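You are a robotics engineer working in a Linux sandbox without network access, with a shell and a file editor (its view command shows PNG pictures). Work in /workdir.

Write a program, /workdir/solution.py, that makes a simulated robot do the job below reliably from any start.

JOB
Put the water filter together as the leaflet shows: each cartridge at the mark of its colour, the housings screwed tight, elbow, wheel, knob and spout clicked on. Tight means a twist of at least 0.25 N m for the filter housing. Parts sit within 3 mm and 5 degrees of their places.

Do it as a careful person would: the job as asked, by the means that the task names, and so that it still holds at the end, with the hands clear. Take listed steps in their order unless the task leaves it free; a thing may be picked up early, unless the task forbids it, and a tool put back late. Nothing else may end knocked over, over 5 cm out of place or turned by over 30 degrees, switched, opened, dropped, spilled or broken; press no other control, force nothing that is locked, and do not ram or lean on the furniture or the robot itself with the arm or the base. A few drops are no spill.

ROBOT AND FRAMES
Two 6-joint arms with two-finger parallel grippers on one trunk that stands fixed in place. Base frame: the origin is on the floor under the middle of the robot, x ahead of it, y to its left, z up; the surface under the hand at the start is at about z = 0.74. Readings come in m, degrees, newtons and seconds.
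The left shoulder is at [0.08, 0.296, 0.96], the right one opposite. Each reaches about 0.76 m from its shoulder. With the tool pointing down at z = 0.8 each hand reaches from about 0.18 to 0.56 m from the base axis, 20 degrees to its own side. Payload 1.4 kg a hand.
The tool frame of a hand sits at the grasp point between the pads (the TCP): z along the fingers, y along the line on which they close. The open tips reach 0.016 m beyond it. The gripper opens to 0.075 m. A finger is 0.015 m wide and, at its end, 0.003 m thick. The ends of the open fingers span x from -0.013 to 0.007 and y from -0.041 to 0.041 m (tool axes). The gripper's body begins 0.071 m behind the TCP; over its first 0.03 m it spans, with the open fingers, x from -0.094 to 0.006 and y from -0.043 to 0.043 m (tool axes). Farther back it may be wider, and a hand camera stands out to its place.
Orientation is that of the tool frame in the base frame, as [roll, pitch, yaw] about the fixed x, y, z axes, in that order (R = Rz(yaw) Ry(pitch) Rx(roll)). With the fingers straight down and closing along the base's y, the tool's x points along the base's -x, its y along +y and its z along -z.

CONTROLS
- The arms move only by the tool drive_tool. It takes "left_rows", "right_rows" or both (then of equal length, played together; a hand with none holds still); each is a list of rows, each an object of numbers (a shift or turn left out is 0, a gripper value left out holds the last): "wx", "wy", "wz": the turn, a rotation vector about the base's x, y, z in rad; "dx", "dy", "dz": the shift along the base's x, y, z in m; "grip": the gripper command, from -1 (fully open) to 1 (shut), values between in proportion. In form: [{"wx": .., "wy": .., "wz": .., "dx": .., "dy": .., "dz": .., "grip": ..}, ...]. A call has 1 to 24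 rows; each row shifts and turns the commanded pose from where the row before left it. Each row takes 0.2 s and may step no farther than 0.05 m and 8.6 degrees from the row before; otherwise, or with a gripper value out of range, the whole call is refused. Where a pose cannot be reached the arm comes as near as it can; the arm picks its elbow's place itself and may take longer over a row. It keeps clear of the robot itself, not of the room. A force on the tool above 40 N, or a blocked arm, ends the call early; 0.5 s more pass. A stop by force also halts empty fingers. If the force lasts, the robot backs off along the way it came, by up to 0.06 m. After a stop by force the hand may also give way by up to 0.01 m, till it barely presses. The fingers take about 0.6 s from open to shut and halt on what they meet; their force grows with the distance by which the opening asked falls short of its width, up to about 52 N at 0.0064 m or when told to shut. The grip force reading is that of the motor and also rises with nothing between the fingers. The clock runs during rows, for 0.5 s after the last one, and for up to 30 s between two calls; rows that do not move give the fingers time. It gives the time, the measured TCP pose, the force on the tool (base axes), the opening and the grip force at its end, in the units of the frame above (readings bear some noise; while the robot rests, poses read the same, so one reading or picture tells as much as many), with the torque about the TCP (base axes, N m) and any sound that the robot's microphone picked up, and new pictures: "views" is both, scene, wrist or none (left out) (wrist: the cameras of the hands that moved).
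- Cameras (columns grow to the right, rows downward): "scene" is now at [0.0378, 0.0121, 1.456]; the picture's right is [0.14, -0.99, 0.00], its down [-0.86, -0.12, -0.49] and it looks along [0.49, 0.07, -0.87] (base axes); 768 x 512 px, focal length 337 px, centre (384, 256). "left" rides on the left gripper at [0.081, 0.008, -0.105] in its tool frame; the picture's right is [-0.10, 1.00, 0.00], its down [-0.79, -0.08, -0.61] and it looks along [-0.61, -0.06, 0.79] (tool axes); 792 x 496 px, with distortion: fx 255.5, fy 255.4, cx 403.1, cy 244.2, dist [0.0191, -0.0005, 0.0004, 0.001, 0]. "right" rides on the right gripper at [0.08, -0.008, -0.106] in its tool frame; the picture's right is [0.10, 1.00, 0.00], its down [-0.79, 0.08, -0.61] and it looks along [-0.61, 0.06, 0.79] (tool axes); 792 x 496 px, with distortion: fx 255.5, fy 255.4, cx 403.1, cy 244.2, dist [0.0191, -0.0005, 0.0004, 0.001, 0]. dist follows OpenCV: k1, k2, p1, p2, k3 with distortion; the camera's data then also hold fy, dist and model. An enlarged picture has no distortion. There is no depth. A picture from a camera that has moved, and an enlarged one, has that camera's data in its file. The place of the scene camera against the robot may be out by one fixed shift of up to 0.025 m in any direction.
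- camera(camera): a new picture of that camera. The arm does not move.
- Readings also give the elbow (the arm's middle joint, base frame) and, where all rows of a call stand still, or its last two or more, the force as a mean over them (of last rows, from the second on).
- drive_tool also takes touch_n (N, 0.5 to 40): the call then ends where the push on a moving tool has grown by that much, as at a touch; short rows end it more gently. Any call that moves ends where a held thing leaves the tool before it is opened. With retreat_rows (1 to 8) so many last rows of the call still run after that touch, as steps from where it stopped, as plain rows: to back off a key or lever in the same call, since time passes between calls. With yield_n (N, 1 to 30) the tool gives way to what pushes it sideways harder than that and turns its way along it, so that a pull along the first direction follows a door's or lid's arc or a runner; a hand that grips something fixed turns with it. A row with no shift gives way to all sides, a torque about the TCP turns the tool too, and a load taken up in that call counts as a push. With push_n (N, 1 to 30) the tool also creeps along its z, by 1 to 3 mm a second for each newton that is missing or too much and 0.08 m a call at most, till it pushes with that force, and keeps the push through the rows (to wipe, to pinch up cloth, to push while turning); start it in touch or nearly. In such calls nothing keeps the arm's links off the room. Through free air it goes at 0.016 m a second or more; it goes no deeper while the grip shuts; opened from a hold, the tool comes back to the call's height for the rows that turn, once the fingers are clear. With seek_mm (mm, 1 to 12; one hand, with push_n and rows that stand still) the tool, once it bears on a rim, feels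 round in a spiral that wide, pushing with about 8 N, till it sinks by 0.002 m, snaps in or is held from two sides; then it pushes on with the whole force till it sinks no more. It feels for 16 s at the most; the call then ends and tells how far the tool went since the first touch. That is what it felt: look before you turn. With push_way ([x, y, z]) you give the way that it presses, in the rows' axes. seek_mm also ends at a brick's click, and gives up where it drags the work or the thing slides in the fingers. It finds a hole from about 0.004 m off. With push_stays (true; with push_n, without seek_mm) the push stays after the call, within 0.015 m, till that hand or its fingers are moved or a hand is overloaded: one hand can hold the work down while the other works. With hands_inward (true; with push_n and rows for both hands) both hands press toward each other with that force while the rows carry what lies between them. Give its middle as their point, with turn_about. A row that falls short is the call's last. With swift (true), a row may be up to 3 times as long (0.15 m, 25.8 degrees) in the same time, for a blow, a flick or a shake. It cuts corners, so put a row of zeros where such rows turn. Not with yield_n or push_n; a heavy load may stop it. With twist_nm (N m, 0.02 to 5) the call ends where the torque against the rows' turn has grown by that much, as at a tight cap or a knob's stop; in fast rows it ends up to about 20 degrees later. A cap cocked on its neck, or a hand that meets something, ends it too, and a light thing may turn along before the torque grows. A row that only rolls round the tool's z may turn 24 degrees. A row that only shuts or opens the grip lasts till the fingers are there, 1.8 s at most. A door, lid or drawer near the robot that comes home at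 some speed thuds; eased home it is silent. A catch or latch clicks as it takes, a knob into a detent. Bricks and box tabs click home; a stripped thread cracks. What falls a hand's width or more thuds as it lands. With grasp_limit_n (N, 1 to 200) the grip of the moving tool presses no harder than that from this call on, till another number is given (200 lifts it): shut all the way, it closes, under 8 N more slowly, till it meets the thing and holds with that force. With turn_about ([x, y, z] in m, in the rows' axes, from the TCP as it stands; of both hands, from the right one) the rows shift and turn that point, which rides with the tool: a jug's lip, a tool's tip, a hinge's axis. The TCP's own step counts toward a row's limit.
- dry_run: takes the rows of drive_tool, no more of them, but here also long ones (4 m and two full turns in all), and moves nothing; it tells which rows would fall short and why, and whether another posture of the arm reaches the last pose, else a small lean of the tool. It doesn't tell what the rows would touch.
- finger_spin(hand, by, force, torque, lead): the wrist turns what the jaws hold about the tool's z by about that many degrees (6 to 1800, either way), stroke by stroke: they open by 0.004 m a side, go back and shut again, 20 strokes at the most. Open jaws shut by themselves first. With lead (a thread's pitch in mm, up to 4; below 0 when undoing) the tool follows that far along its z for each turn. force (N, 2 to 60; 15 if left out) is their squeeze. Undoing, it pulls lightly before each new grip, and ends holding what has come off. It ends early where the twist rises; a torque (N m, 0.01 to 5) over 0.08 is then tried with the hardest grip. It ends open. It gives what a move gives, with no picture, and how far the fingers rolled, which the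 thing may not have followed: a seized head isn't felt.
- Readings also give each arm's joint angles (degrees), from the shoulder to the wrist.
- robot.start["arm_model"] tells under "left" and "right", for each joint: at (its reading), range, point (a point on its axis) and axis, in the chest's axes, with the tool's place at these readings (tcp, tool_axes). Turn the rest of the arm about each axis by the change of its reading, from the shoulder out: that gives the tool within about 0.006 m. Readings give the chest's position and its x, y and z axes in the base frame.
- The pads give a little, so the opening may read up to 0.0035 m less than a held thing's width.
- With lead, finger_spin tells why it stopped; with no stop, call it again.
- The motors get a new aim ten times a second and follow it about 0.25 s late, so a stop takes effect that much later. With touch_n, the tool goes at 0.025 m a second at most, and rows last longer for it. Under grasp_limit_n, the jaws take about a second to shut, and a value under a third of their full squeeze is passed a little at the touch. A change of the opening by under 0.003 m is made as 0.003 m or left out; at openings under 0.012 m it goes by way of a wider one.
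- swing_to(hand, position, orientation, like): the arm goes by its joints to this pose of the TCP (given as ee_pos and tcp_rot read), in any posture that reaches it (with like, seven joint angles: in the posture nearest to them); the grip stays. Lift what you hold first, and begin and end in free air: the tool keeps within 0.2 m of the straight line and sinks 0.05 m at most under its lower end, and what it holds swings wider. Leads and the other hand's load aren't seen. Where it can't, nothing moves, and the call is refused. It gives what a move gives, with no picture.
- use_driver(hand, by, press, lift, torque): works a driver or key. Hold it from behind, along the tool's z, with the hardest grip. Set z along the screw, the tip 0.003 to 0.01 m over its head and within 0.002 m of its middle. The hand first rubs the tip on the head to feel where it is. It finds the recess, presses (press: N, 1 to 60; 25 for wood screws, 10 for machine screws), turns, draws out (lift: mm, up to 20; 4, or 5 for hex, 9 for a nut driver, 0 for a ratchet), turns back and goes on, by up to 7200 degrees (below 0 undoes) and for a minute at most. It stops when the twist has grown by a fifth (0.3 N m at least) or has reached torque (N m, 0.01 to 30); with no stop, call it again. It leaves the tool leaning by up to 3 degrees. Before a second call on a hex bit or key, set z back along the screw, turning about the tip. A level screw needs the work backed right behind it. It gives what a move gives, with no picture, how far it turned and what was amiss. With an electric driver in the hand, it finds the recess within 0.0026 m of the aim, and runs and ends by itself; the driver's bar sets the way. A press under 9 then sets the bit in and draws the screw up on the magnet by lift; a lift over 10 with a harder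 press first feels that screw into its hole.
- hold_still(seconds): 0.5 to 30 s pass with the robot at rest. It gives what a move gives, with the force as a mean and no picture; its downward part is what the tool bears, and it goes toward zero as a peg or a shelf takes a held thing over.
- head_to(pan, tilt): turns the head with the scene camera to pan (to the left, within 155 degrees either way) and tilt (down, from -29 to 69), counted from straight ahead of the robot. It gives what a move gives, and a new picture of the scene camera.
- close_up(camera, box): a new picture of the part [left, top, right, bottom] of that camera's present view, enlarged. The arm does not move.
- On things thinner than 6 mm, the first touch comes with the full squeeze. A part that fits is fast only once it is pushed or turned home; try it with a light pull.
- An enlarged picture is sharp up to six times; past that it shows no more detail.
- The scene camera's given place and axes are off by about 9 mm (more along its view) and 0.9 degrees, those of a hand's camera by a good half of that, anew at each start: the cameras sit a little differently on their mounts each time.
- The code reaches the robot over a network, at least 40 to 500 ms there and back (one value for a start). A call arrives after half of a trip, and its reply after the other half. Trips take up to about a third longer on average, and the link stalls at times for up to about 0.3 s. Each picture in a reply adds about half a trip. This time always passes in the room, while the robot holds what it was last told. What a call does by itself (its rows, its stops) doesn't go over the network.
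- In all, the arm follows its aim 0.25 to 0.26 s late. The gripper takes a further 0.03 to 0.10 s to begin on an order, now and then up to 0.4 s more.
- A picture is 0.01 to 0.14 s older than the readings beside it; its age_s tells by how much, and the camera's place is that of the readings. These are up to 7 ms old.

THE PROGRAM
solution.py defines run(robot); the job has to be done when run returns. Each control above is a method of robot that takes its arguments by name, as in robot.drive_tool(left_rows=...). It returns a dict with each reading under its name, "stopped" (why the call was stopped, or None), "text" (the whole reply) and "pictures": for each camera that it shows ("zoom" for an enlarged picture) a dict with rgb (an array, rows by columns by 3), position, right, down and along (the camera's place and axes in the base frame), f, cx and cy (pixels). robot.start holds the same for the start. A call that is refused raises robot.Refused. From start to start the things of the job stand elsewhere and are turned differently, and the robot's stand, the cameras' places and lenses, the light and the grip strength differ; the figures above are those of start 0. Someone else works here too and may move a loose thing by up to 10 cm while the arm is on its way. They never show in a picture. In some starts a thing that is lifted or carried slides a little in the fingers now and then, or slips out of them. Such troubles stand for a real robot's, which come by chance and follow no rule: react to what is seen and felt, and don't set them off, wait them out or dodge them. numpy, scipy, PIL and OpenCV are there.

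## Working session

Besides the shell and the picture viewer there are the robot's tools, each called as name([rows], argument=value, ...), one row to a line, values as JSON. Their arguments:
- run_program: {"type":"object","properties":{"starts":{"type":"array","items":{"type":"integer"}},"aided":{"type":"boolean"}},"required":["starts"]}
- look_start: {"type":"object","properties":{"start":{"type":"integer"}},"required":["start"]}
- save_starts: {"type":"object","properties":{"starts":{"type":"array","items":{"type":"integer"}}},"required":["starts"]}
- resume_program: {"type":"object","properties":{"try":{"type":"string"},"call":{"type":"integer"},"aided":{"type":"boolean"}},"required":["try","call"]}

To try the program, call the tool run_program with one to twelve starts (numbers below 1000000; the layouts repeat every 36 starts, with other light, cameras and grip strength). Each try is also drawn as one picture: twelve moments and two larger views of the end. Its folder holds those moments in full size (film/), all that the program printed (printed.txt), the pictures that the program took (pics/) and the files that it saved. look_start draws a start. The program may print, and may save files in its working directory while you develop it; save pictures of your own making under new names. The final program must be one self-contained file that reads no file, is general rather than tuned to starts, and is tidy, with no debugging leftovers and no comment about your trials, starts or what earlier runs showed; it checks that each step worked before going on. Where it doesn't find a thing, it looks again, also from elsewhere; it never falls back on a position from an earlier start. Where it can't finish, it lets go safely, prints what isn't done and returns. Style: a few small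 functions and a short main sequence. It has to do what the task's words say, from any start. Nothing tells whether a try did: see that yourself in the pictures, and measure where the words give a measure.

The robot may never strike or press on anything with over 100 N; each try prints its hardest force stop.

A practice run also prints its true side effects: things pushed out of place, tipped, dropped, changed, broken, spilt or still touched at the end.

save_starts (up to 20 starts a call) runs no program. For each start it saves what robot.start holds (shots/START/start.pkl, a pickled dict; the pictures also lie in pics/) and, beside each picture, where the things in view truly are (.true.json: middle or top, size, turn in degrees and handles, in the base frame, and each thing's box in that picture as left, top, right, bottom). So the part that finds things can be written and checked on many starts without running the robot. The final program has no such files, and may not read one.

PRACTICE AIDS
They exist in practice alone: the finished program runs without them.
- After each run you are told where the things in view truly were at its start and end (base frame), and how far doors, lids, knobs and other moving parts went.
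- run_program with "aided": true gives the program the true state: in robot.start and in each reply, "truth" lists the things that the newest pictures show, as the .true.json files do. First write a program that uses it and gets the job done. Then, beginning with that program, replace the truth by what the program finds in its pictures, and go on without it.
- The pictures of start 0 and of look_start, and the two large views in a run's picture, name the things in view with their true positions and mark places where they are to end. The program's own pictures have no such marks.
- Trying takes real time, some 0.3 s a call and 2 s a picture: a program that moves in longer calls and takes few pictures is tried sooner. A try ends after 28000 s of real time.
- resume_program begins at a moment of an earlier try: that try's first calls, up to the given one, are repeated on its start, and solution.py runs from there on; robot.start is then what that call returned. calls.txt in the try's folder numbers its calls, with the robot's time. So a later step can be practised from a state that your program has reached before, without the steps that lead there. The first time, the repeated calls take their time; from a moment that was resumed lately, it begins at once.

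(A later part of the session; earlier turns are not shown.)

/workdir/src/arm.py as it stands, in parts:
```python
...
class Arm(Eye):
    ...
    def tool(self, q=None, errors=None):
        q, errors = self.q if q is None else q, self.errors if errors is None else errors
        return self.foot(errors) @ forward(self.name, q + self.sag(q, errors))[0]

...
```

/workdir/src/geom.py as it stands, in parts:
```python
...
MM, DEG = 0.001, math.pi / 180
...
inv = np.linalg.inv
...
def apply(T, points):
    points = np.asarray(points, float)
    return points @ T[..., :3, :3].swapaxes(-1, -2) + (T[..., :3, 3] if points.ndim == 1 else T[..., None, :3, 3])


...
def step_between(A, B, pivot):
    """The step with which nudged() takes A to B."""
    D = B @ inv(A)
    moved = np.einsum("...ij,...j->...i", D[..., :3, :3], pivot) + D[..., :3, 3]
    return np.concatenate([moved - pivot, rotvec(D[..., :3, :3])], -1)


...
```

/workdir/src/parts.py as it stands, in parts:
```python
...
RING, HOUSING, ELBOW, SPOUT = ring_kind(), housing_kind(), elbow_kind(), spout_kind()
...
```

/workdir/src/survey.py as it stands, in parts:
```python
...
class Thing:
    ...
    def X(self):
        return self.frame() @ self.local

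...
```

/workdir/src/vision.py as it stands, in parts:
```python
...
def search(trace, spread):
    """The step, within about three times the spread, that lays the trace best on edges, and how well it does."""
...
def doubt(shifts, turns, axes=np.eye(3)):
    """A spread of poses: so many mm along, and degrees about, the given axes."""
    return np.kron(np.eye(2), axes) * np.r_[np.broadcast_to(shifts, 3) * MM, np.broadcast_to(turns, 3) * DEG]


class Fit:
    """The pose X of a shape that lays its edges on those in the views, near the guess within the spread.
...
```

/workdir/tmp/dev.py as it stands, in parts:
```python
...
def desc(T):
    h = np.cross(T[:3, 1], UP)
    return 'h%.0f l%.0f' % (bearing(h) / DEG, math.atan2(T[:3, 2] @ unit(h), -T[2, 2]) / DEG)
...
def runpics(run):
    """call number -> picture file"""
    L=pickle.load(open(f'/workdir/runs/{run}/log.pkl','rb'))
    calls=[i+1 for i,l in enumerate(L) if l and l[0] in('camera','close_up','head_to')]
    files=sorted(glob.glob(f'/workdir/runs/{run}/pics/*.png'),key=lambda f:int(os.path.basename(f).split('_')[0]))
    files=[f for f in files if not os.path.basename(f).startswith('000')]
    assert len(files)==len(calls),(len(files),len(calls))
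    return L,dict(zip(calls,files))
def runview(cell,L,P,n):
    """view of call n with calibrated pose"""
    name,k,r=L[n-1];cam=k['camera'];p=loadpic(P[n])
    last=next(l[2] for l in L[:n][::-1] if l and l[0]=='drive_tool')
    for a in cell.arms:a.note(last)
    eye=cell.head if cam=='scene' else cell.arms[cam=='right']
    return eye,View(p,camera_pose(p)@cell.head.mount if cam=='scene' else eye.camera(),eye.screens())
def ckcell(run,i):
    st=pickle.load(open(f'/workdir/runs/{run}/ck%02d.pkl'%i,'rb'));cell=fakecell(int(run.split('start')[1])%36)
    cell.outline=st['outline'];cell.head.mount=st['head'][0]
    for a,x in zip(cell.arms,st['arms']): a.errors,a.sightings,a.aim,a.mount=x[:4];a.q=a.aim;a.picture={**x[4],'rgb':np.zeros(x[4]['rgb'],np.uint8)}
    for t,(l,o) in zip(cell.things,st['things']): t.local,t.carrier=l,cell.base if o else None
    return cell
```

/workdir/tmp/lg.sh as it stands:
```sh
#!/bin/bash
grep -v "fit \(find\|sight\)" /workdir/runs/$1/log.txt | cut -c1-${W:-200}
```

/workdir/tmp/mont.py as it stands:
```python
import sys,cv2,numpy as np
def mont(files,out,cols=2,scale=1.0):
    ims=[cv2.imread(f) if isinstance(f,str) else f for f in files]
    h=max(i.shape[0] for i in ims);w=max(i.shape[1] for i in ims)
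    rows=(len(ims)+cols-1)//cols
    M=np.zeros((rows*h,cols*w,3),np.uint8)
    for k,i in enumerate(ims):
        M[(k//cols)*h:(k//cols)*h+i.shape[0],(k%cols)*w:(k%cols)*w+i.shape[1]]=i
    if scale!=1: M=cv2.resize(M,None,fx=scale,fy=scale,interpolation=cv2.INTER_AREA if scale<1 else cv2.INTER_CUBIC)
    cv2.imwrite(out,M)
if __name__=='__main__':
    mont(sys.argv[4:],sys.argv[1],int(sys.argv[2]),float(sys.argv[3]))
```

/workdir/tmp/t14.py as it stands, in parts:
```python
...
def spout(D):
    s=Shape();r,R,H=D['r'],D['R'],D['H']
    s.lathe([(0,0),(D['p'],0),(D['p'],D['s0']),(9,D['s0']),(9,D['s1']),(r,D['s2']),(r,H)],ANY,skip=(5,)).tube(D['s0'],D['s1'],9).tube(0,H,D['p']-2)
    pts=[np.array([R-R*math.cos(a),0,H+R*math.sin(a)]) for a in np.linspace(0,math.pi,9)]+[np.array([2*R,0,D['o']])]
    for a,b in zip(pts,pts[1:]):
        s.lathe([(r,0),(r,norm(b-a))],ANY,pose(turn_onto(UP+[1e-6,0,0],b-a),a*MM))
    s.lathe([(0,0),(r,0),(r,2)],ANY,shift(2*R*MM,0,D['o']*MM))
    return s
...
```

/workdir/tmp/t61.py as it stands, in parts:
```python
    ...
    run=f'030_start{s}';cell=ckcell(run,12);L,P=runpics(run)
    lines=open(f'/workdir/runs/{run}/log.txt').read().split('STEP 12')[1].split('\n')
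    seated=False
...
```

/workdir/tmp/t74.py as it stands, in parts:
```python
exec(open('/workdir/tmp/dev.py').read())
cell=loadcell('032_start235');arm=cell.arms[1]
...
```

```bash
cd /workdir; W=200 tmp/lg.sh 032_start237 | sed -n '/STEP 12/,$p' | grep -v "fit strayed" | head -120
```

```text
[1049 1588s] === STEP 12 spout
[1053 1588s] take spout left h-46 l58 [ 0.  0. 54.]
[1056 1599s]   fit look spout share 0.80 n 130 at [ 503.42 -125.13  744.86] step [-0.17 -6.12  1.4 ] [ 0.06  0.03 -2.79] sd [0.7  0.87 0.41]
[1058 1602s]   fit look spout share 0.54 n 118 at [ 503.89 -124.72  745.61] step [0.52 0.26 0.69] [0.11 0.04 0.  ] sd [0.72 0.84 0.34]
[1061 1606s] gripped spout 16.400000000000002 err [-0.97 -0.5  -0.5 ]
[1064 1611s] bring True h-19 l60 [ 0.56 -0.01  0.78]
[1066 1613s]   fit look_at_base base share 0.90 n 72 at [534.85 156.22 740.  ] step [-0.35 -0.24  0.  ] [-0.    0.   -0.09] sd [0.4  0.26 0.1 ]
[1067 1613s]   fit look_at_base base share 0.85 n 110 at [535.62 157.15 740.62] step [0.93 1.02 0.97] [-0.13  0.03  0.05] sd [0.79 0.33 0.4 ]
[1068 1613s]   fit look_in_hand spout share 0.65 n 97 at [554.57  -8.41 828.17] step [-0.12 -0.32  0.66] [-0.62  0.18 -0.  ] sd [0.82 0.36 0.34]
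[1068 1613s]   fit look_in_hand spout share 0.58 n 104 at [545.13  -4.34 829.75] step [ 0.84 -0.62  1.15] [ 3.98 11.06  0.27] sd [2.35 0.96 0.69]
[1069 1616s]    down 49 [ 1.08 -2.22 53.02] [-2.3  0.2  0.7]
[1070 1617s]    down 46 [ 1.28 -0.8  51.84] [ 0.  -0.4 -0.9]
[1071 1618s]    down 43 [ 0.76  0.03 49.56] [ 0.1 -0.2  0.2]
[1072 1619s]    down 40 [ 0.38 -0.24 46.35] [-0.4  0.2  0.3]
[1073 1620s]    down 37 [-0.12  0.66 42.26] [-0.5 -0.2  0.1]
[1074 1621s]    down 34 [-0.51  1.3  38.66] [-2.9  1.6  0.4]
[1075 1622s]    down 31 [-0.31  0.48 35.56] [-1.   0.4  0.3]
[1076 1622s]    down 28 [-0.68  0.28 32.15] [ 0.1 -0.3  0.6]
[1077 1624s]    down 25 [-0.19 -0.21 29.65] [-2.6  1.9  0.9]
[1078 1624s]    down 22 [ 0.59 -0.36 27.66] [-1.2  1.  -0.1]
[1079 1625s]    down 19 [ 0.78 -0.89 25.26] [ 0.4 -0.4 -0.1]
[1080 1626s]    down 16 [ 0.17 -0.23 23.07] [ 0.1 -1.   0.7]
[1081 1627s]    down 13 [ 0.33 -0.62 20.78] [ 0.8 -0.7  0.5]
[1082 1628s]    down 10 [ 1.78 -1.1  20.79] [-1.6  1.6  1.5]
[1083 1629s]    down 7 [ 3.81 -1.9  20.5 ] [-2.   1.3  1.5]
[1084 1633s]    coaxed [ 1.14  0.54 19.23] [ 2.  -2.1  4.2]
[1085 1634s]    relaxed [ 2.19  0.05 21.68] [ 0.8 -0.4 -1.2]
[1087 1636s]   fit look_at_base base share 0.90 n 63 at [534.84 156.22 740.  ] step [-0.81 -0.94  0.  ] [-0.    0.   -0.01] sd [0.42 0.26 0.1 ]
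[1088 1636s]   fit look_at_base base share 0.89 n 128 at [535.4  155.   741.34] step [ 0.34 -1.17  1.68] [-0.11 -0.09 -0.06] sd [0.77 0.35 0.34]
[1089 1636s]   fit look_in_hand spout share 0.80 n 98 at [554.22  -1.81 817.6 ] step [-0.31 -0.12  0.61] [-0.29  0.18  0.01] sd [0.83 0.34 0.39]
[1089 1636s]   fit look_in_hand spout share 0.67 n 108 at [543.88   2.23 819.82] step [-0.63 -0.12  1.71] [ 3.96 10.66  0.24] sd [1.55 0.65 0.34]
[1089 1636s] lined up off [-4.45 -1.79 40.93] tilt [-0.11  0.65  0.15] F [-0.4  0.2 -0.5] M [-0.03 -0.02 -0.02] w 16.4
[1090 1638s]    down 38 [-0.64  1.59 42.19] [-3.3  2.8  0.6]
[1091 1639s]    down 35 [ 1.04  0.83 40.58] [ 1.   1.1 -0.3]
[1092 1640s]    down 32 [ 1.24 -0.05 38.48] [-1.7  0.1  1.1]
[1093 1641s]    down 29 [ 1.42 -1.15 36.68] [ 1.2 -0.2 -0.6]
[1094 1642s]    down 26 [-0.96  0.16 33.19] [ 0.5 -0.4  0. ]
[1095 1643s]    down 23 [-1.63 -0.28 28.49] [-0.8 -0.1  0.9]
[1096 1644s]    down 20 [-0.54  0.24 25.49] [-0.4 -0.9  1.1]
[1097 1645s]    down 17 [-0.24 -0.52 21.38] [-2.8  0.9  0.6]
[1098 1646s]    down 14 [ 0.93 -0.63 20.69] [0.1 0.8 1. ]
[1099 1646s]    down 11 [ 2.76 -1.07 20.3 ] [-1.2 -0.6  0.6]
[1100 1647s]    down 8 [ 3.91 -2.45 19.7 ] [-2.9  1.9  2.3]
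[1101 1651s]    coaxed [ 2.86 -1.4  17.95] [ 0.8 -1.7  2.9]
[1102 1652s]    relaxed [ 4.5  -1.36 20.44] [-0.6  0.3 -1. ]
[1104 1654s]   fit look_at_base base share 0.92 n 65 at [534.84 156.24 740.  ] step [-0.45  1.25  0.  ] [-0.    0.    0.04] sd [0.42 0.26 0.1 ]
[1105 1654s]   fit look_at_base base share 0.88 n 123 at [535.65 155.62 741.32] step [ 0.64 -0.57  1.65] [-0.11 -0.08 -0.05] sd [0.79 0.36 0.36]
[1106 1654s]   fit look_in_hand spout share 0.70 n 97 at [556.28  -5.97 818.89] step [-0.2  -0.31  0.6 ] [-0.29  0.1   0.  ] sd [0.83 0.35 0.35]
[1106 1654s]   fit look_in_hand spout share 0.61 n 99 at [543.25  -0.5  822.71] step [-3.02  0.88  3.27] [ 4.21 10.79  0.22] sd [1.76 0.71 0.54]
[1106 1654s] lined up off [ 0.21  0.31 42.24] tilt [-0.14  0.21 -0.02] F [ 0.3  0.9 -0.8] M [-0.01 -0.06 -0.01] w 16.4
[1107 1657s]    down 39 [-0.08  0.   41.35] [ 1.1 -0.9 -0.9]
[1108 1658s]    down 36 [ 0.39 -0.56 41.67] [ 0.4  1.2 -0.4]
[1109 1658s]    down 33 [ 0.08  0.15 40.07] [-0.8  0.3  0.5]
[1110 1659s]    down 30 [ 0.45 -0.3  38.38] [ 1.7 -0.4 -0.3]
[1111 1660s]    down 27 [ 0.05  0.13 35.59] [ 0.1  0.3 -0.3]
[1112 1661s]    down 24 [ 0.45 -0.1  33.38] [-0.7  0.  -0.2]
[1113 1662s]    down 21 [-0.83  0.2  29.78] [-2.2  1.5  0.4]
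[1114 1663s]    down 18 [-1.09  0.61 24.67] [-0.5  0.7  0.9]
[1115 1664s]    down 15 [-0.11  0.88 22.38] [-1.6  0.   0.2]
[1116 1665s]    down 12 [ 0.18 -0.32 20.28] [-1.6  1.7  0. ]
[1117 1666s]    down 9 [ 1.59 -2.31 20.69] [ 1.5 -0.9 -0.8]
[1118 1667s]    down 6 [ 3.74 -1.64 20.6 ] [ 1.7 -1.1  0.6]
[1119 1670s]    coaxed [ 0.19 -1.25 18.25] [-1.   1.7  3.8]
[1120 1672s]    relaxed [ 0.96 -2.05 21.07] [-0.3 -0.4 -2.3]
[1122 1674s]   fit look_at_base base share 0.94 n 64 at [534.86 156.23 740.  ] step [-0.71  0.63  0.  ] [-0.    0.    0.03] sd [0.41 0.26 0.1 ]
[1123 1674s]   fit look_at_base base share 0.88 n 120 at [535.46 155.27 741.26] step [ 0.39 -0.93  1.52] [-0.08 -0.1  -0.05] sd [0.79 0.36 0.37]
[1124 1674s]   fit look_in_hand spout share 0.74 n 97 at [556.03  -5.99 819.85] step [-0.24 -0.3   0.64] [-0.23  0.07  0.  ] sd [0.83 0.35 0.35]
[1124 1674s]   fit look_in_hand spout share 0.48 n 103 at [541.21  -0.02 826.27] step [ 1.57 -0.74  4.1 ] [ 6.6  17.68  0.31] sd [2.36 0.94 0.79]
[1124 1674s] lined up off [-0.16  0.33 43.33] tilt [-0.04  0.13  0.33] F [ 0.4  0.4 -0.7] M [-0.02 -0.03 -0.01] w 16.4
[1125 1676s]    down 40 [ 1.43  0.05 44.19] [ 3.3 -2.7 -2.2]
[1126 1677s]    down 37 [-0.38 -1.33 42.09] [ 2.5 -1.3 -0.3]
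[1127 1678s]    down 34 [ 1.37 -0.3  42.31] [ 2.9 -1.1 -0.9]
[1128 1679s]    down 31 [-0.7  -1.67 39.69] [-2.9  2.   1.4]
[1129 1680s]    down 28 [-0.21 -0.24 36.6 ] [-2.1  1.2  1.2]
[1130 1681s]    down 25 [ 0.97  0.02 33.91] [ 0.4 -0.3  0.8]
[1131 1682s]    down 22 [-0.51  0.22 30.01] [-1.3 -0.6 -0.2]
[1132 1682s]    down 19 [ 0.29  0.04 27.51] [-1.3  0.4  0.1]
[1133 1684s]    down 16 [ 0.37  0.41 25.32] [-0.4  0.2  0.5]
[1134 1684s]    down 13 [-0.41 -0.6  22.01] [-1.5  0.7  1.1]
[1135 1685s]    down 10 [ 0.36  0.2  20.42] [0.5 0.5 0.1]
[1136 1686s]    down 7 [ 1.1  -0.83 20.46] [-0.2  1.2  0.5]
[1137 1687s]    down 4 [ 2.75 -1.45 20.27] [-1.   0.5  1.6]
[1138 1691s]    coaxed [-0.22  0.78 19.21] [ 1.  -1.2  3.2]
[1139 1692s]    relaxed [-0.28  1.66 20.94] [ 0.3  0.6 -1.9]
[1141 1694s]   fit look_at_base base share 0.90 n 71 at [534.83 156.25 740.  ] step [-0.47  1.    0.  ] [-0.    0.    0.06] sd [0.4  0.25 0.1 ]
[1142 1694s]   fit look_at_base base share 0.87 n 121 at [535.13 155.75 741.07] step [ 0.27 -0.43  1.4 ] [-0.11 -0.07  0.01] sd [0.78 0.35 0.37]
[1143 1694s]   fit look_in_hand spout share 0.70 n 97 at [554.04  -3.81 821.41] step [-0.2  -0.32  0.62] [-0.21  0.04  0.  ] sd [0.83 0.36 0.35]
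[1143 1694s]   fit look_in_hand spout share 0.65 n 106 at [543.34   0.68 823.98] step [-0.56 -0.15  2.02] [ 4.33 10.86  0.12] sd [1.59 0.66 0.42]
[1143 1694s] lined up off [-1.68 -1.65 45.02] tilt [-0.1   0.09 -0.11] F [ 0.3 -0.6 -2.6] M [-0.01 -0.01  0.02] w 16.4
[1144 1696s]    down 42 [-0.81  0.78 45.5 ] [-1.5  0.8 -0.4]
[1145 1697s]    down 39 [ 0.15  0.16 45.61] [-1.   0.2 -0.2]
[1146 1698s]    down 36 [ 1.2  -1.55 43.73] [ 3.6 -1.9 -0.4]
[1147 1699s]    down 33 [ 0.78 -0.25 41.03] [0.3 0.  0.9]
[1148 1700s]    down 30 [-0.01  0.53 37.94] [ 0.4  0.2 -0.5]
[1149 1701s]    down 27 [ 0.29  0.36 34.14] [ 1.5 -0.1  0.2]
[1150 1702s]    down 24 [-0.2   0.31 30.75] [-0.9  0.3 -0.3]
[1151 1703s]    down 21 [ 0.58 -0.35 28.64] [ 0.2  0.4 -0.6]
[1152 1704s]    down 18 [ 0.68 -0.92 25.54] [-0.3 -0.6 -0.6]
[1153 1704s]    down 15 [-0.11  0.18 22.25] [-0.5 -0.1 -0.2]
[1154 1705s]    down 12 [ 0.27 -0.06 20.25] [-2.4  1.5  1.3]
[1155 1706s]    down 9 [ 1.12 -1.29 20.27] [-0.7 -0.4  0. ]
[1156 1707s]    down 6 [ 3.06 -2.57 20.38] [0.5 0.  1.2]
[1157 1711s]    coaxed [-0.2   2.09 19.14] [ 1.2 -1.5  1. ]
[1158 1712s]    relaxed [-1.29  1.52 20.55] [ 1.2 -0.4  0.3]
[1160 1714s]   fit look_at_base base share 0.91 n 68 at [534.85 156.25 740.  ] step [-0.3   0.49  0.  ] [-0.    0.   -0.01] sd [0.4  0.25 0.1 ]
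[1161 1714s]   fit look_at_base base share 0.89 n 122 at [535.89 156.33 741.8 ] step [1.02 0.13 2.03] [-0.07 -0.06  0.01] sd [0.79 0.35 0.36]
[1162 1714s]   fit look_in_hand spout share 0.72 n 97 at [553.86  -2.46 820.72] step [-0.29 -0.21  0.69] [-0.13  0.06  0.  ] sd [0.8  0.34 0.32]
[1162 1714s]   fit look_in_hand spout share 0.67 n 106 at [543.2    1.81 823.1 ] step [-0.27 -0.27  1.89] [ 4.4  11.26  0.02] sd [1.54 0.61 0.39]
[1162 1714s] lined up off [-2.45 -2.64 43.7 ] tilt [ 0.2  -0.04  0.24] F [ 0.8 -0.1 -3. ] M [-0.04 -0.05 -0.02] w 16.4
[1163 1716s]    down 41 [ 0.11  0.7  46.38] [-3.5  2.8  0.5]
[1164 1717s]    down 38 [ 0.04 -0.46 45.36] [-0.6 -0.2  0. ]
[1165 1718s]    down 35 [ 0.72 -1.19 42.56] [ 0.5  0.  -0.2]
[1166 1719s]    down 32 [ 0.51  0.28 39.47] [ 3.4 -1.1 -0.8]
[1167 1720s]    down 29 [-0.78 -0.12 36.97] [-1.1  0.3  0.5]
[1168 1721s]    down 26 [-0.48 -0.4  33.77] [-0.3  0.2  0.5]
[1169 1722s]    down 23 [ 0.11 -0.63 31.07] [ 0.2  0.  -0.2]
[1170 1723s]    down 20 [ 0.41 -0.62 29.07] [ 0.1  0.4 -0.3]
[1171 1724s]    down 17 [ 0.11 -0.67 24.78] [-0.7 -0.2  0.8]
[1172 1725s]    down 14 [-0.1   0.46 22.09] [-0.4  0.7  0.6]
[1173 1726s]    down 11 [ 0.09 -0.28 19.99] [ 0.   0.3 -0.1]
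```

```bash
cd /workdir; ls runs/032_start237/f10[5-9]* | head -30; python tmp/mont.py tmp/m.png 2 0.9 runs/032_start237/f1056_* runs/032_start237/f1058_* runs/032_start237/f1088_* runs/032_start237/f1089_*; cat tmp/pics.py
```

```text
runs/032_start237/f1056_look_spout.jpg
runs/032_start237/f1058_look_spout.jpg
runs/032_start237/f1066_look_at_base_base.jpg
runs/032_start237/f1067_look_at_base_base.jpg
runs/032_start237/f1068_look_in_hand_spout.jpg
runs/032_start237/f1087_look_at_base_base.jpg
runs/032_start237/f1088_look_at_base_base.jpg
runs/032_start237/f1089_look_in_hand_spout.jpg
import sys
sys.path.insert(0,'/workdir/tmp')
from dev import *
run=sys.argv[1];L,P=runpics(run)
cols=int(sys.argv[2]);sc=float(sys.argv[3])
fs=[P[int(n)] for n in sys.argv[4:] if int(n) in P]
print([n for n in sys.argv[4:] if int(n) in P])
mont(fs,'/workdir/tmp/m.png',cols,sc)
```

View /workdir/tmp/m.png

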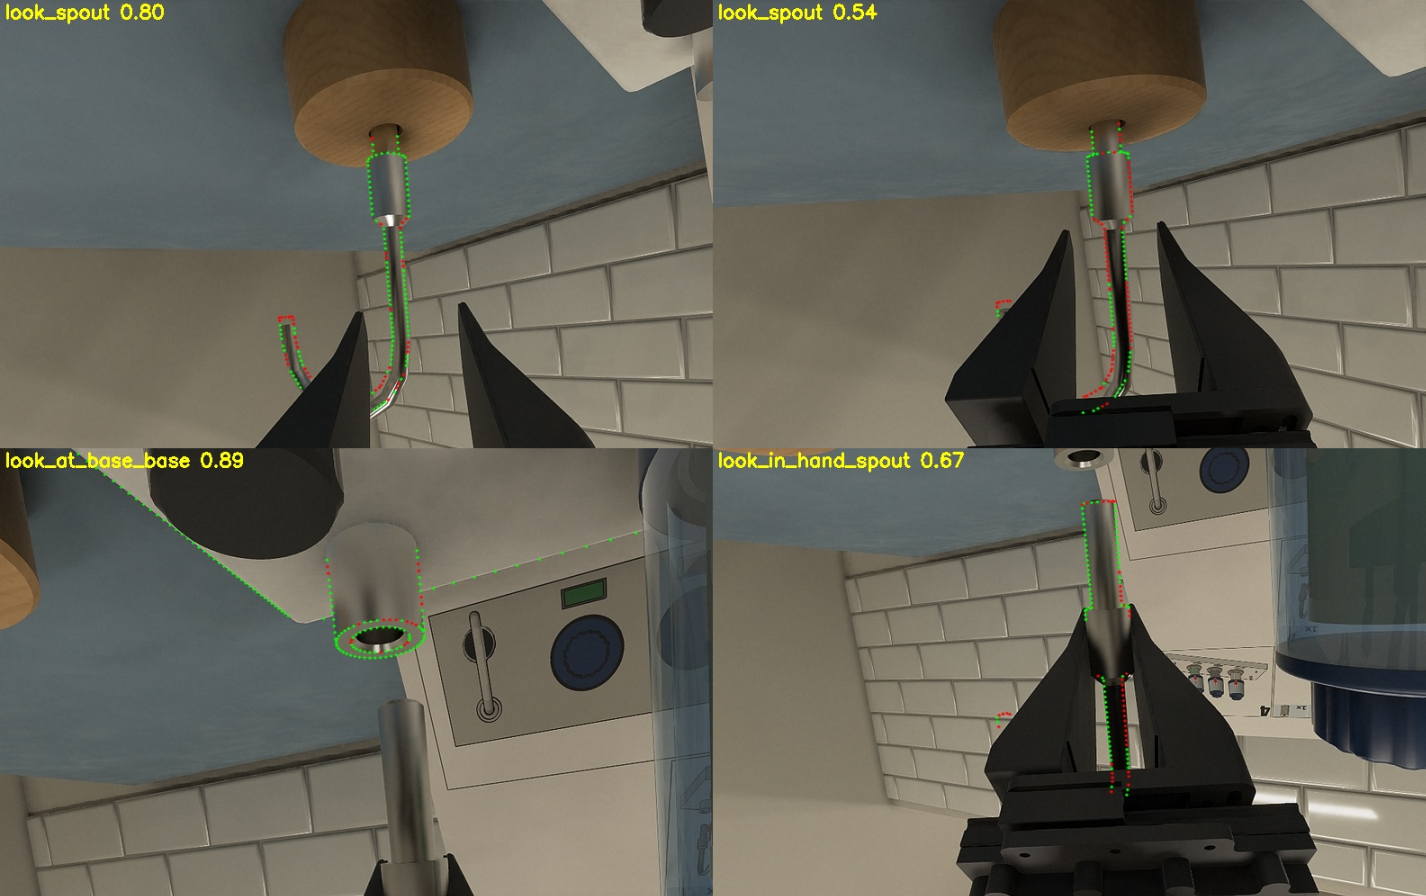

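```bash
cd /workdir; for r in runs/032_* ; do echo -n "$(basename $r): "; awk '/=== STEP/{if(s!="")printf "%s:%d ",s,n; s=$5; n=0} /lined up/{n++} END{printf "%s:%d\n",s,n}' $r/log.txt; done; W=200 tmp/lg.sh 032_start237 | sed -n '/STEP 12/,$p' | grep -v "fit strayed" | grep -E " relaxed|SETB|take|bring|sight|swivel|straight|heard" | tail -42; cat tmp/plan_all.txt | grep -o "^[0-9]* \|[a-z]*:[^|]*FAIL[^|]*" | tr '\n' ' '
```

```text
032_start226: 0:1 1:1 2:1 3:0 4:0 5:0 6:2 7:2 8:2 9:0 10:0 11:0 12:0
032_start227: 0:1 1:1 2:1 3:0 4:0 5:0 6:2 7:2 8:2 9:0 10:0 11:0 12:0
032_start228: 0:1 1:1 2:1 3:0 4:0 5:0 6:2 7:2 8:2 9:0 10:0 11:0 12:0
032_start229: 0:1 1:1 2:1 3:0 4:0 5:0 6:2 7:2 8:2 9:0 10:0 11:0 12:0
032_start230: 0:1 1:1 2:1 3:0 4:0 5:0
032_start231: 0:1 1:1 2:1 3:0 4:0 5:0 6:2 7:2 8:2 9:0 10:0 11:0 12:4
032_start232: 0:1 1:1 2:1 3:0 4:0 5:0 6:2 7:2 8:2 9:0 10:0 11:0 12:0
032_start233: 0:1 1:1 2:1 3:0 4:0 5:0 6:2 7:2 8:0
032_start234: 0:1 1:1 2:1 3:0 4:0
032_start235: 0:1 1:0
032_start236: 0:1 1:1 2:1 3:0 4:0 5:0 6:2 7:2 8:2 9:0 10:0 11:0 12:0
032_start237: 0:1 1:1 2:1 3:0 4:1 5:0 6:2 7:2 8:2 9:0 10:0 11:0 12:30
[1219 1775s] SETBACK Setback('the spout does not go on') ['persist', 'mount', 'plug', 'insert']
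[1227 1780s] bring True h-19 l60 [ 0.56 -0.01  0.78]
[1249 1804s]    relaxed [ 3.32  0.61 21.22] [-1.  -0.4 -0.2]
[1264 1821s]    relaxed [-1.09  0.12 21.05] [ 1.9 -1.3 -0.4]
[1281 1839s]    relaxed [ 1.25  0.81 20.28] [-2.9  1.2  0.1]
[1299 1858s]    relaxed [-1.92  1.82 21.26] [ 1.7 -1.1 -2.4]
[1318 1879s]    relaxed [ 0.21  1.16 22.13] [ 2.5 -2.4 -0.7]
[1337 1899s]    relaxed [-4.04  4.56 20.81] [-0.9  1.1 -0.9]
[1356 1920s]    relaxed [-1.34  1.99 20.86] [ 1.2 -1.6 -2.4]
[1375 1940s]    relaxed [-2.16  2.36 21.19] [ 3.8 -2.4 -1.9]
[1379 1941s] SETBACK Setback('the spout does not go on') ['persist', 'mount', 'plug', 'insert']
[1384 1946s] SETBACK Setback('there is nowhere to take the spout') ['persist', 'stand_back', 'back_off', 'bring']
[1391 1963s] bring True h-19 l60 [ 0.56 -0.01  0.78]
[1413 1987s]    relaxed [ 4.34 -1.92 21.43] [-0.5 -0.1 -1.1]
[1429 2005s]    relaxed [ 2.55 -1.09 20.85] [ 0.3  0.8 -2.2]
[1446 2023s]    relaxed [ 0.36 -0.06 21.33] [ 4.1 -2.2 -1.5]
[1464 2043s]    relaxed [ 2.18 -2.36 20.46] [ 1.7 -0.9 -0.1]
[1482 2062s]    relaxed [-2.85  2.2  20.81] [ 0.9 -0.8 -0.9]
[1501 2083s]    relaxed [-0.76 -1.08 22.02] [-0.1  0.2 -0.9]
[1520 2103s]    relaxed [-3.81  3.08 20.73] [ 2.8 -1.1 -1.8]
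[1540 2125s]    relaxed [-2.32  3.79 22.34] [ 1.5 -1.3 -1.9]
[1544 2126s] SETBACK Setback('the spout does not go on') ['persist', 'mount', 'plug', 'insert']
[1549 2131s] SETBACK Setback('there is nowhere to take the spout') ['persist', 'stand_back', 'back_off', 'bring']
[1556 2148s] bring True h-19 l60 [ 0.56 -0.01  0.78]
[1578 2173s]    relaxed [ 3.73 -1.11 21.23] [-0.9  0.8 -0.9]
[1594 2190s]    relaxed [ 1.02 -1.74 20.99] [ 3.1 -1.1 -0.1]
[1613 2216s]    relaxed [-3.49  1.64 16.41] [ 0.6 -0.4 -1.3]
[1615 2221s]    relaxed [-4.09  0.73 16.61] [ 1.2 -0.1  0.3]
[1632 2239s]    relaxed [ 1.76  0.89 22.17] [-0.3  0.  -1.1]
[1649 2257s]    relaxed [ 1.06  0.96 22.29] [-1.  -0.3 -1.9]
[1670 2287s]    relaxed [-1.6   0.51 22.42] [ 3.6 -1.3 -0.7]
[1711 2352s] sight_spout was 105.0 best 101.0 [(0.82, 150, 100.6, np.float64(0.71)), (0.78, 122, 101.2, np.float64(0.94)), (0.88, 51, 101.0, np.float64(1.5)), (0.85, 156, 100.8, np.float64(0.53))] TRU
[1711 2352s] swivel 100.75685442808998 right h82 l75 [ 80.   0. 119.] -102.75685442808998
[1737 2426s] sight_spout was -2.0 best -6.0 [(0.84, 134, -5.7, np.float64(0.59)), (0.77, 69, -5.2, np.float64(0.62)), (0.78, 130, -5.0, np.float64(1.01)), (0.82, 117, -5.7, np.float64(0.24))] TRUE {}
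[1751 2456s] taken again -4.19816959558782 TRUE {}
[1762 2480s] sight_spout was -4.3 best -6.3 [(0.77, 86, -6.5, np.float64(0.39)), (0.83, 58, -6.4, np.float64(1.33)), (0.9, 120, -6.8, np.float64(0.58)), (0.85, 97, -6.8, np.float64(0.24))] TRUE {}
[1763 2492s] set straight -0.08285126852484925 TRUE {}
[1771 2501s]   !! drive_tool None {'heard': 'snap'}
[1773 2504s]   !! drive_tool None {'heard': 'pop'}
[1773 2504s] relaxed off [-2.32 -0.04 -0.14] tilt [0.38 0.21 0.75] F [-2.3 -0.7 -0.5] M [ 0.05 -0.03  0.02] w 16.8
[1774 2505s]   !! drive_tool None {'heard': 'snap'}
[1774 2505s] SETBACK Setback('the right arm cannot reach there') ['persist', 'mount', 'plug', 'let_go', 'withdraw', 'glide']
0  
```

```bash
cd /workdir; cat tmp/plan_all.txt | cut -c1-50 | wc -l; cat > tmp/t75.py <<'E'
exec(open('/workdir/tmp/dev.py').read())
import pickle
D=[]
for run in sys.argv[1:]:
    txt=open(f'runs/{run}/log.txt').read()
    if 'STEP 12' not in txt: continue
    lines=txt[txt.index('STEP 12'):].splitlines()
    if sum('take spout' in l for l in lines)!=1 and '237' not in run and '236' not in run: print(run,'regrip');continue
    cell=ckcell(run,12);L,P=runpics(run)
    tk=[l for l in lines if 'take spout' in l][-1];arm=cell.arms['right' in tk]
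    h,l=map(float,re.search(r'h(-?\d+) l(-?\d+)',tk).groups());z=float(re.findall(r'[\d.]+',tk)[-1])
    def err(w):
        a,b=map(float,re.search(r'h(-?\d+) l(-?\d+)',desc(cell.spout.X@w.T)).groups());return abs(a-h)+abs(b-l)+abs(w.at[2]/MM-z)+w.cost*.1
    way=min(SPOUT.grips,key=err)
    calls=sorted({int(l[1:].split()[0]) for l in lines if 'look_in_hand' in l})
    first=next(int(l[1:].split()[0]) for l in lines if 'sight_spout' in l)
    calls=[c for c in calls if c<first]
    fin=[l for l in lines if int(l[1:].split()[0])<first and ('relaxed' in l or ' down ' in l)][-1]
    print(run,tk.split('spout')[1],'| end',fin.split(']')[1],flush=True)
    for c in calls[:3]:
        eye,v=runview(cell,L,P,c);T=arm.tool();pad=apply(T,way.pad);X=T@inv(way.T)
        D.append((run,v.picture,v.T,T,X,pad,arm.width))
        o=[]
        for sp,rough in ((doubt((1,.5,1),1,T[:3,:3]),1),(doubt((.7,.5,.7),(1,4,1),T[:3,:3]),1),(doubt((1,.5,1),(1,4,1),T[:3,:3]),0)):
            f=Fit(SPOUT.shape,X,[v],pad,sp,rough);s=step_between(X,f.X,pad)
            o.append('%.2f/%d foot %s tilt %.1f sd %.1f'%(f.share,f.count,(f.X-X)[:3,3]/MM,s[3:]@T[:3,1]/DEG,(T[:3,1]@f.covariance[3:,3:]@T[:3,1])**.5/DEG))
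        print('   ',c,' | '.join(o),flush=True)
pickle.dump(D,open('tmp/held.pkl','wb'))
E
python tmp/t75.py $(cd runs; ls -d 032_*)
```

```text
4Traceback (most recent call last):
  File "/workdir/tmp/t75.py", line 18, in <module>
    fin=[l for l in lines if int(l[1:].split()[0])<first and ('relaxed' in l or ' down ' in l)][-1]
                             ~~~^^^^^^^^^^^^^^^^^^
ValueError: invalid literal for int() with base 10: 'TEP'
```

```bash
cd /workdir; sed -i "s/splitlines()$/splitlines()[1:]/" tmp/t75.py; python tmp/t75.py $(cd runs; ls -d 032_*); cat tmp/plan_all.txt | cut -c1-900
```

```text
032_start226  right h133 l-29 [ 0.  0. 54.] | end     relaxed [-2.38  1.43 -0.61
    1034 0.80/115 foot [-0.75  0.15  0.3 ] tilt -0.1 sd 0.3 | 0.71/119 foot [ 1.04 -0.51  0.2 ] tilt 1.1 sd 0.3 | 0.55/116 foot [-0.46  0.48 -0.6 ] tilt 0.1 sd 0.3
032_start227  right h-44 l58 [ 0.  0. 54.] | end     down -9 [ 2.18 -1.6   0.9 
    1134 0.73/110 foot [ 0.1   0.23 -0.28] tilt 0.1 sd 0.7 | 0.73/110 foot [-0.22  0.2  -0.13] tilt 0.3 sd 0.9 | 0.73/110 foot [ 0.03  0.22 -0.27] tilt 0.1 sd 0.9
032_start228  right h-13 l59 [ 0.  0. 54.] | end     relaxed [ 1.34 -0.46  2.35
    1111 0.72/109 foot [ 0.27 -0.26  1.25] tilt -0.6 sd 0.7 | 0.71/110 foot [ 1.1  -0.43  0.99] tilt -1.3 sd 0.9 | 0.69/108 foot [ 1.32 -0.42  1.3 ] tilt -1.4 sd 0.8
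032_start229  right h-27 l58 [ 0.  0. 54.] | end     down -9 [ 2.69 -0.74  0.47
    1020 0.63/112 foot [0.06 0.16 1.17] tilt -0.2 sd 0.8 | 0.53/115 foot [ 2.14 -0.61  0.41] tilt -2.2 sd 1.3 | 0.59/116 foot [ 0.87 -0.12  0.69] tilt -0.8 sd 1.3
032_start231  right h-12 l73 [ 0.  0. 88.] | end     down -15 [1.63 0.27 1.42
    1057 0.75/88 foot [ 0.16 -0.33  1.17] tilt -0.4 sd 0.7 | 0.60/88 foot [7.14 0.59 0.51] tilt -4.7 sd 1.0 | 0.69/87 foot [ 1.11 -0.29  1.13] tilt -0.5 sd 1.0
    1080 0.76/89 foot [ 0.36 -0.26  1.21] tilt -0.5 sd 0.7 | 0.66/88 foot [6.68 0.6  0.4 ] tilt -4.4 sd 1.1 | 0.69/87 foot [ 1.49 -0.18  1.05] tilt -0.8 sd 1.0
    1100 0.76/89 foot [ 0.51 -0.23  1.15] tilt -0.6 sd 0.7 | 0.66/90 foot [7.34 0.65 0.53] tilt -4.9 sd 0.9 | 0.70/87 foot [ 1.87 -0.14  0.87] tilt -1.1 sd 1.1
032_start232  right h-1 l74 [ 0.  0. 88.] | end     down -10 [ 2.09 -0.37  0.57
    1028 0.75/87 foot [-0.01 -1.12 -0.17] tilt 0.1 sd 0.8 | 0.81/89 foot [-1.88 -0.53 -0.12] tilt 1.2 sd 1.0 | 0.80/89 foot [-1.54 -0.61 -0.14] tilt 1.0 sd 1.0
032_start236  right h-24 l59 [ 0.  0. 54.] | end     down -6 [ 2.54 -1.07  1.57
    1197 0.70/109 foot [0.35 0.05 0.41] tilt -0.5 sd 0.7 | 0.67/109 foot [ 1.29 -0.02  0.41] tilt -1.3 sd 0.8 | 0.69/108 foot [ 1.25 -0.02  0.46] tilt -1.3 sd 0.8
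032_start237  left h-46 l58 [ 0.  0. 54.] | end     down -17 [ 3.09 -2.02 -0.26
    1068 0.63/94 foot [-0.48 -0.8   0.53] tilt 0.0 sd 1.0 | 0.70/93 foot [-1.56 -0.32 -0.17] tilt 1.4 sd 2.7 | 0.71/93 foot [-1.61 -0.3  -0.15] tilt 1.3 sd 2.8
    1089 0.77/97 foot [-0.68 -0.31 -0.23] tilt 0.2 sd 1.0 | 0.82/94 foot [-2.12  0.21 -0.08] tilt 2.1 sd 2.5 | 0.83/94 foot [-2.08  0.19 -0.1 ] tilt 1.9 sd 2.5
    1106 0.68/99 foot [-0.59 -0.52 -0.3 ] tilt 0.1 sd 1.0 | 0.74/94 foot [-1.94  0.11 -0.13] tilt 1.9 sd 2.5 | 0.74/94 foot [-1.87  0.08 -0.15] tilt 1.7 sd 2.6
0 [0.54 0.16] -102 ring: l h2 l20>h3 l20 0s | ring: l h2 l20>h-12 l20 0s | ring: l h2 l20>h-12 l20 1s | green: l h31 l45>h-27 l45 0s | black: l h16 l45>h-12 l45 0s | white: l h-6 l45>h3 l45 0s | housi: r h81 l15>h90 l15 l h-90 l-30>h3 l60 S l h63 l50 -120 5s | housi: r h-63 l-30>h48 l60 S l h48 l50 -120 0s | housi: r h-15 l0>h18 l90 S l h33 l40 -120 6s | elbow: l h93 l-0>h-0 l-0 r h90 l48>h-65 l-42 l h-60 l30>h-12 l30 8s | wheel: l h6 l-20>h108 l-20 0s | knob: l h-55 l20>h-27 l20 1s | spout: l h-19 l58>h-27 l60 S l h18 l75 @80 -105 P r h73 l68 @54 L3 10s
1 [0.59 0.12] 99 ring: l h-4 l40>h-21 l40 0s | ring: l h-4 l30>h-21 l30 0s | ring: l h-4 l30>h-6 l30 0s | white: l h4 l45>h-21 l45 0s | black: l h6 l60>h-21 l60 0s | green: l h36 l45>h-6 l45 0s | housi: r h-11 l0>h24 l90 S l h39 l50 -107 0s | housi: r h95 l-30>h39 l60 S l h24 l50 -93 0s | housi: r h91 l-31>h24 l60 S l h9 l50 -67 0s | elbow: l h-62 l-35>h4 l55 0s | wheel: l h-1 l0>h-30 l0 r h60 l40>h24 l40 8s | knob: l h-50 l30>h-6 l30 0s | spout: l h-56 l74>h34 l78 P l h-1 l60 @54 L3 6s
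2 [0.53 0.14] -84 ring: l h2 l20>h-9 l20 0s | ring: l h2 l20>h-9 l20 1s | ring: l h2 l30>h-24 l30 1s | green: l h31 l45>h-24 l45 0s | black: l h28 l45>h-24 l45 0s | white: l h14 l45>h-9 l45 0s | housi: l h-15 l30>h111 l-60 S l h51 l50 -120 0s | housi: r h-17 l-0>h-120 l0 r h60 l-30>h51 l60 S l h36 l50 -120 7s | housi: r h-40 l30>h90 l30 l h-90 l-30>h6 l60 S l h21 l40 -93 7s | elbow: l h9 l-0>h-0 l-0 l h-90 l-35>h25 l55 l h-60 l-15>h96 l-15 8s | wheel: l h33 l0>h66 l0 0s | knob: r h65 l40>h36 l40 1s | spout: r h-19 l57>h-4 l60 S r h81 l75 @80 -107 S l h-26 l75 @80 -13 P r h81 l68 @54 L3 9s
3 [ 0.53 -0.05] -90 ring: r h63 l40>h45 l40 0s | ring: r h63 l20>h45 l20 0s | ring: r h78 l20>h15 l20 0s | green: l h18 l60>h-45 l60 0s | black: l h3 l60>h-30 l60 0s | white: l h-24 l45>h-30 l45 0s | housi: r h94 l-31>h45 l60 S l h30 l50 -120 0s | housi: r h69 l-30>h30 l60 S r h90 l50 -120 0s | housi: r h-9 l15>h-60 l15 r h-60 l-30>h15 l60 S r h75 l50 -120 7s | elbow: l h80 l0>h-0 l-0 l h-90 l-35>h-5 l55 l h-90 l-30>h90 l-30 9s | wheel: l h-13 l0>h60 l0 0s | knob: r h25 l10>h0 l10 0s | spout: r h-15 l57>h-10 l60 S r h60 l60 @80 -120 P r h-100 l-30 @54 L3 7s
```

```bash
cd /workdir; W=170 tmp/lg.sh 032_start237 | awk '{n=substr($1,2)+0; if(n>=1595 && n<=1616 || n>=1671 && n<=1700)print}' | grep -v "fit look_in"; W=170 tmp/lg.sh 032_start231 | sed -n '/STEP 12/,$p' | grep -E "relaxed|lined|look_at_base|down (2[0-4]|1[0-9])" | head -50
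```

```text
[1596 2192s]   fit look_at_base base share 0.92 n 64 at [534.86 156.25 740.  ] step [-0.65  0.49  0.  ] [-0.    0.    0.06] sd [0.43 0.26 0.1 ]
[1597 2192s]   fit look_at_base base share 0.88 n 123 at [535.61 155.78 741.37] step [ 0.61 -0.44  1.58] [-0.06 -0.09 -0.03] sd [0.79 0.34 0.35]
[1598 2192s] lined up off [ -3.62 -11.4   43.89] tilt [-10.05   3.22   0.19] F [ 0.2  0.3 -1. ] M [-0.05 -0.05 -0.01] w 16.4
[1600 2200s]    down 41 [ 1.14  0.41 46.84] [-0.1 -0.1  0.2]
[1601 2201s]    down 38 [ 1.21 -0.42 44.94] [-0.2 -0.1  0.3]
[1602 2202s]    down 35 [ 0.52 -0.29 42.45] [ 0.4 -0.3  0.2]
[1603 2203s]    down 32 [-0.28  0.15 39.15] [-0.2  0.1  0.2]
[1604 2204s]    down 29 [-0.27  0.54 35.06] [-0.6  0.4  0.2]
[1605 2205s]    down 26 [-1.05  0.33 30.86] [-0.3  0.4  0.2]
[1606 2206s]    down 23 [-0.55  0.19 28.65] [-1.7  1.1  0.2]
[1607 2207s]    down 20 [-0.14  0.18 23.85] [-0.8  0.4  0.3]
[1608 2208s]    down 17 [ 0.33 -0.63 23.46] [-0.3  0.7  1. ]
[1609 2209s]    down 14 [ 1.11 -1.23 21.36] [-0.5  0.7  0.6]
[1610 2210s]    down 11 [ 2.68 -1.83 21.65] [-1.5  1.1  0.7]
[1611 2210s]    down 8 [ 3.84 -2.12 21.87] [-2.8  0.9  1.9]
[1612 2214s]    coaxed [-3.92  2.16 13.31] [ 4.8 -2.3 -0.7]
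[1613 2216s]    relaxed [-3.49  1.64 16.41] [ 0.6 -0.4 -1.3]
[1614 2219s]    coaxed [-4.99  1.7  14.09] [ 4.8 -2.9  0.8]
[1615 2221s]    relaxed [-4.09  0.73 16.61] [ 1.2 -0.1  0.3]
[1672 2288s]   fit look_at_base base share 0.84 n 86 at [534.83 156.25 740.  ] step [-0.71  1.4  -0.  ] [-0.    0.   -0.01] sd [0.39 0.24 0.1 ]
[1673 2288s]   fit look_at_base base share 0.88 n 128 at [535.79 156.4  741.61] step [1.02 0.25 2.06] [-0.15 -0.07  0.03] sd [0.77 0.35 0.4 ]
[1674 2288s] lined up off [-2.43 -5.93 43.26] tilt [-3.36  1.27  0.27] F [ 2.3 -1.6 -1.2] M [-0.02  0.01  0.04] w 16.4
[1675 2292s]    down 40 [-1.14  0.06 42.19] [ 1.1 -1.9 -1. ]
[1676 2293s]    down 37 [-0.19 -0.07 42.78] [-0.5 -0.1  0.7]
[1677 2294s]    down 34 [ 1.25 -0.65 43.26] [-3.2  1.4  1.2]
[1678 2295s]    down 31 [ 1.53 -2.05 41.24] [-0.5  0.2  1.1]
[1679 2296s]    down 28 [-0.75  0.11 36.58] [ 1.6 -1.5  0.1]
[1680 2297s]    down 25 [-0.81  0.1  33.38] [ 0.  -0.1 -0.2]
[1681 2298s]    down 22 [ 0.08  0.23 30.09] [-3.5  1.3  0.6]
[1682 2299s]    down 19 [ 0.27 -0.15 26.98] [ 0.6  1.  -0.5]
[1683 2300s]    down 16 [ 0.27 -0.09 25.28] [-0.9  0.   1.3]
[1684 2301s]    down 13 [ 0.14 -0.17 23.07] [ 0.6 -0.8  0.5]
[1685 2302s]    down 10 [ 0.34 -0.35 20.67] [-0.2  0.4 -0.4]
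[1686 2302s]    down 7 [ 1.48 -1.21 19.05] [-0.7  0.1  0.6]
[1687 2304s]    down 4 [ 2.55 -1.06 16.45] [-0.2 -0.4 -0.1]
[1688 2304s]    down 1 [ 2.27 -1.28 14.05] [ 0.7 -1.3 -0.5]
[1689 2305s]    down -2 [ 2.55 -0.96 11.45] [-0.7 -1.5 -0.1]
[1690 2306s]    down -5 [ 2.95 -0.68  7.76] [-1.8  1.2  1.4]
[1691 2307s]    down -8 [ 2.34 -0.95  5.06] [ 1.  -0.8  0.9]
[1692 2308s]    down -11 [ 2.93 -0.53  1.85] [0.8 0.4 0.1]
[1693 2309s]    down -14 [ 2.8  -1.47  0.55] [ 2.6 -1.4  1.1]
[1694 2310s]    down -17 [ 3.09 -2.02 -0.26] [-1.7  0.3  1. ]
[1055 1525s]   fit look_at_base base share 0.87 n 130 at [586.14  95.96 740.  ] step [-0.62  0.27  0.  ] [0. 0. 0.] sd [0.38 0.24 0.1 ]
[1056 1525s]   fit look_at_base base share 0.00 n 0 at [586.14  95.96 740.  ] step [ 0. -0. -0.] [ 0. -0. -0.] sd [1.3 1.3 1.3]
[1066 1534s]    down 24 [-0.45  0.22 29.92] [-0.3 -1.2  0.2]
[1067 1535s]    down 21 [ 0.34  0.2  27.52] [-0.3 -0.8  0. ]
[1068 1536s]    down 18 [ 0.82  0.22 25.43] [0.1 0.2 0.2]
[1069 1537s]    down 15 [ 0.56  0.15 22.15] [-0.1 -0.9 -0.3]
[1070 1538s]    down 12 [ 0.14 -0.1  19.36] [-0.6 -0.1  0.5]
[1074 1545s]    relaxed [-2.25  1.62 14.99] [2.7 1.2 0.4]
[1076 1550s]    relaxed [-2.43  2.02 15.12] [ 2.2  1.1 -2.6]
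[1078 1552s]   fit look_at_base base share 0.88 n 111 at [586.12  95.99 740.  ] step [-0.04  0.02  0.  ] [ 0.   -0.   -0.01] sd [0.41 0.26 0.1 ]
[1079 1552s]   fit look_at_base base share 0.00 n 0 at [586.12  95.99 740.  ] step [-0.  0.  0.] [ 0. -0.  0.] sd [1.3 1.3 1.3]
[1080 1552s] lined up off [-0.15 -2.13 41.64] tilt [ 0.21  0.16 -0.21] F [ 0.3 -0.6 -1.5] M [ 0.04 -0.03 -0.05] w 7.9
[1086 1559s]    down 24 [-0.09  0.28 33.15] [ 0.1 -0.3  0.1]
[1087 1560s]    down 21 [-0.63 -0.31 28.68] [-1.3 -1.1 -0.2]
[1088 1560s]    down 18 [-0.19 -0.87 25.09] [-2.8 -2.3  1.8]
[1089 1561s]    down 15 [-0.6  -0.19 21.01] [-0.8  0.   1. ]
[1090 1562s]    down 12 [-0.51  1.72 19.8 ] [ 0.1 -1.2  2. ]
[1094 1569s]    relaxed [-2.63  2.11 16.72] [ 2.3  0.5 -1. ]
[1096 1574s]    relaxed [-2.43  1.39 16.14] [ 3.7  1.8 -2. ]
[1098 1576s]   fit look_at_base base share 0.88 n 118 at [586.1   95.98 740.  ] step [-0.02 -0.01  0.  ] [ 0. -0. -0.] sd [0.39 0.25 0.1 ]
[1099 1576s]   fit look_at_base base share 0.00 n 0 at [586.1   95.98 740.  ] step [0. 0. 0.] [-0. -0.  0.] sd [1.3 1.3 1.3]
[1100 1576s] lined up off [ 0.86 -2.24 41.68] tilt [-0.24  0.27  0.2 ] F [-0.2  0.2 -1.5] M [0. 0. 0.] w 7.9
[1106 1583s]    down 24 [ 0.44  0.15 34.31] [-0.7 -0.2  1.1]
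[1107 1584s]    down 21 [ 0.68  0.18 31.43] [ 1.1  0.1 -0.7]
[1108 1585s]    down 18 [-0.7  -0.45 28.26] [-0.2  0.5  0.4]
[1109 1586s]    down 15 [-1.15 -0.6  22.49] [ 0.1  0.1 -0.2]
[1110 1586s]    down 12 [-0.01 -0.12 21.07] [-1.8 -1.3 -0.3]
[1114 1593s]    relaxed [-3.16  1.84 19.17] [ 1.   0.5 -3.2]
[1116 1599s]    relaxed [-4.15  2.09 18.4 ] [ 0.6  1.1 -1.6]
[1118 1600s]   fit look_at_base base share 0.87 n 118 at [586.1   95.98 740.  ] step [-0.01 -0.01  0.  ] [ 0.    0.   -0.01] sd [0.39 0.25 0.1 ]
[1119 1600s]   fit look_at_base base share 0.00 n 0 at [586.1   95.98 740.  ] step [ 0. -0. -0.] [0. 0. 0.] sd [1.3 1.3 1.3]
[1120 1600s] lined up off [ 0.44 -2.38 44.04] tilt [ 0.06 -0.12  0.08] F [ 0.3 -0.3 -1.1] M [ 0.05 -0.05 -0.01] w 7.9
[1127 1608s]    down 23 [-0.   -0.37 32.47] [-1.  -0.9  0.5]
[1128 1609s]    down 20 [-0.37 -0.42 29.19] [-1.1 -0.5  1.2]
[1129 1610s]    down 17 [-0.72  1.   26.79] [2.8 1.5 0.1]
[1130 1610s]    down 14 [ 0.11 -0.91 23.02] [ 0.3 -0.3  0. ]
[1131 1611s]    down 11 [-0.52  0.62 19.93] [1.3 0.  0.7]
[1135 1618s]    relaxed [-3.18  1.46 16.46] [ 1.2 -0.1 -1.1]
[1137 1624s]    relaxed [-3.86  1.36 17.77] [ 2.   1.1 -1.6]
[1139 1625s]   fit look_at_base base share 0.87 n 118 at [586.1   95.97 740.  ] step [-0.02 -0.01  0.  ] [ 0.  0. -0.] sd [0.39 0.25 0.1 ]
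[1140 1625s]   fit look_at_base base share 0.00 n 0 at [586.1   95.97 740.  ] step [-0. -0.  0.] [ 0.  0. -0.] sd [1.3 1.3 1.3]
[1141 1625s] lined up off [ 1.2   5.87 45.31] tilt [ 5.15 -0.51 -0.26] F [-2.2 -1.5 -1.1] M [ 0.04 -0.09  0.  ] w 7.9
[1148 1635s]    down 24 [-0.2   0.35 35.47] [-2.2 -0.9 -0.3]
[1149 1636s]    down 21 [ 0.01 -0.47 32.59] [-4.1 -2.3  0.8]
[1150 1637s]    down 18 [-0.1   0.08 27.91] [-0.2  0.1  0.3]
[1151 1638s]    down 15 [-0.3   0.33 25.42] [-0.1 -0.5 -0.4]
[1152 1639s]    down 12 [ 0.21  0.08 22.23] [0.1 0.1 0.4]
[1172 1672s]   fit look_at_base base share 0.90 n 163 at [586.1   95.96 740.01] step [ 0.04 -0.    0.  ] [0.   0.   0.01] sd [0.3  0.18 0.1 ]
[1173 1672s]   fit look_at_base base share 0.00 n 0 at [586.1   95.96 740.01] step [0. 0. 0.] [-0.  0.  0.] sd [1.3 1.3 1.3]
[1196 1730s]   fit look_at_base base share 0.91 n 161 at [586.11  95.97 740.01] step [0.01 0.01 0.  ] [0. 0. 0.] sd [0.31 0.18 0.1 ]
```

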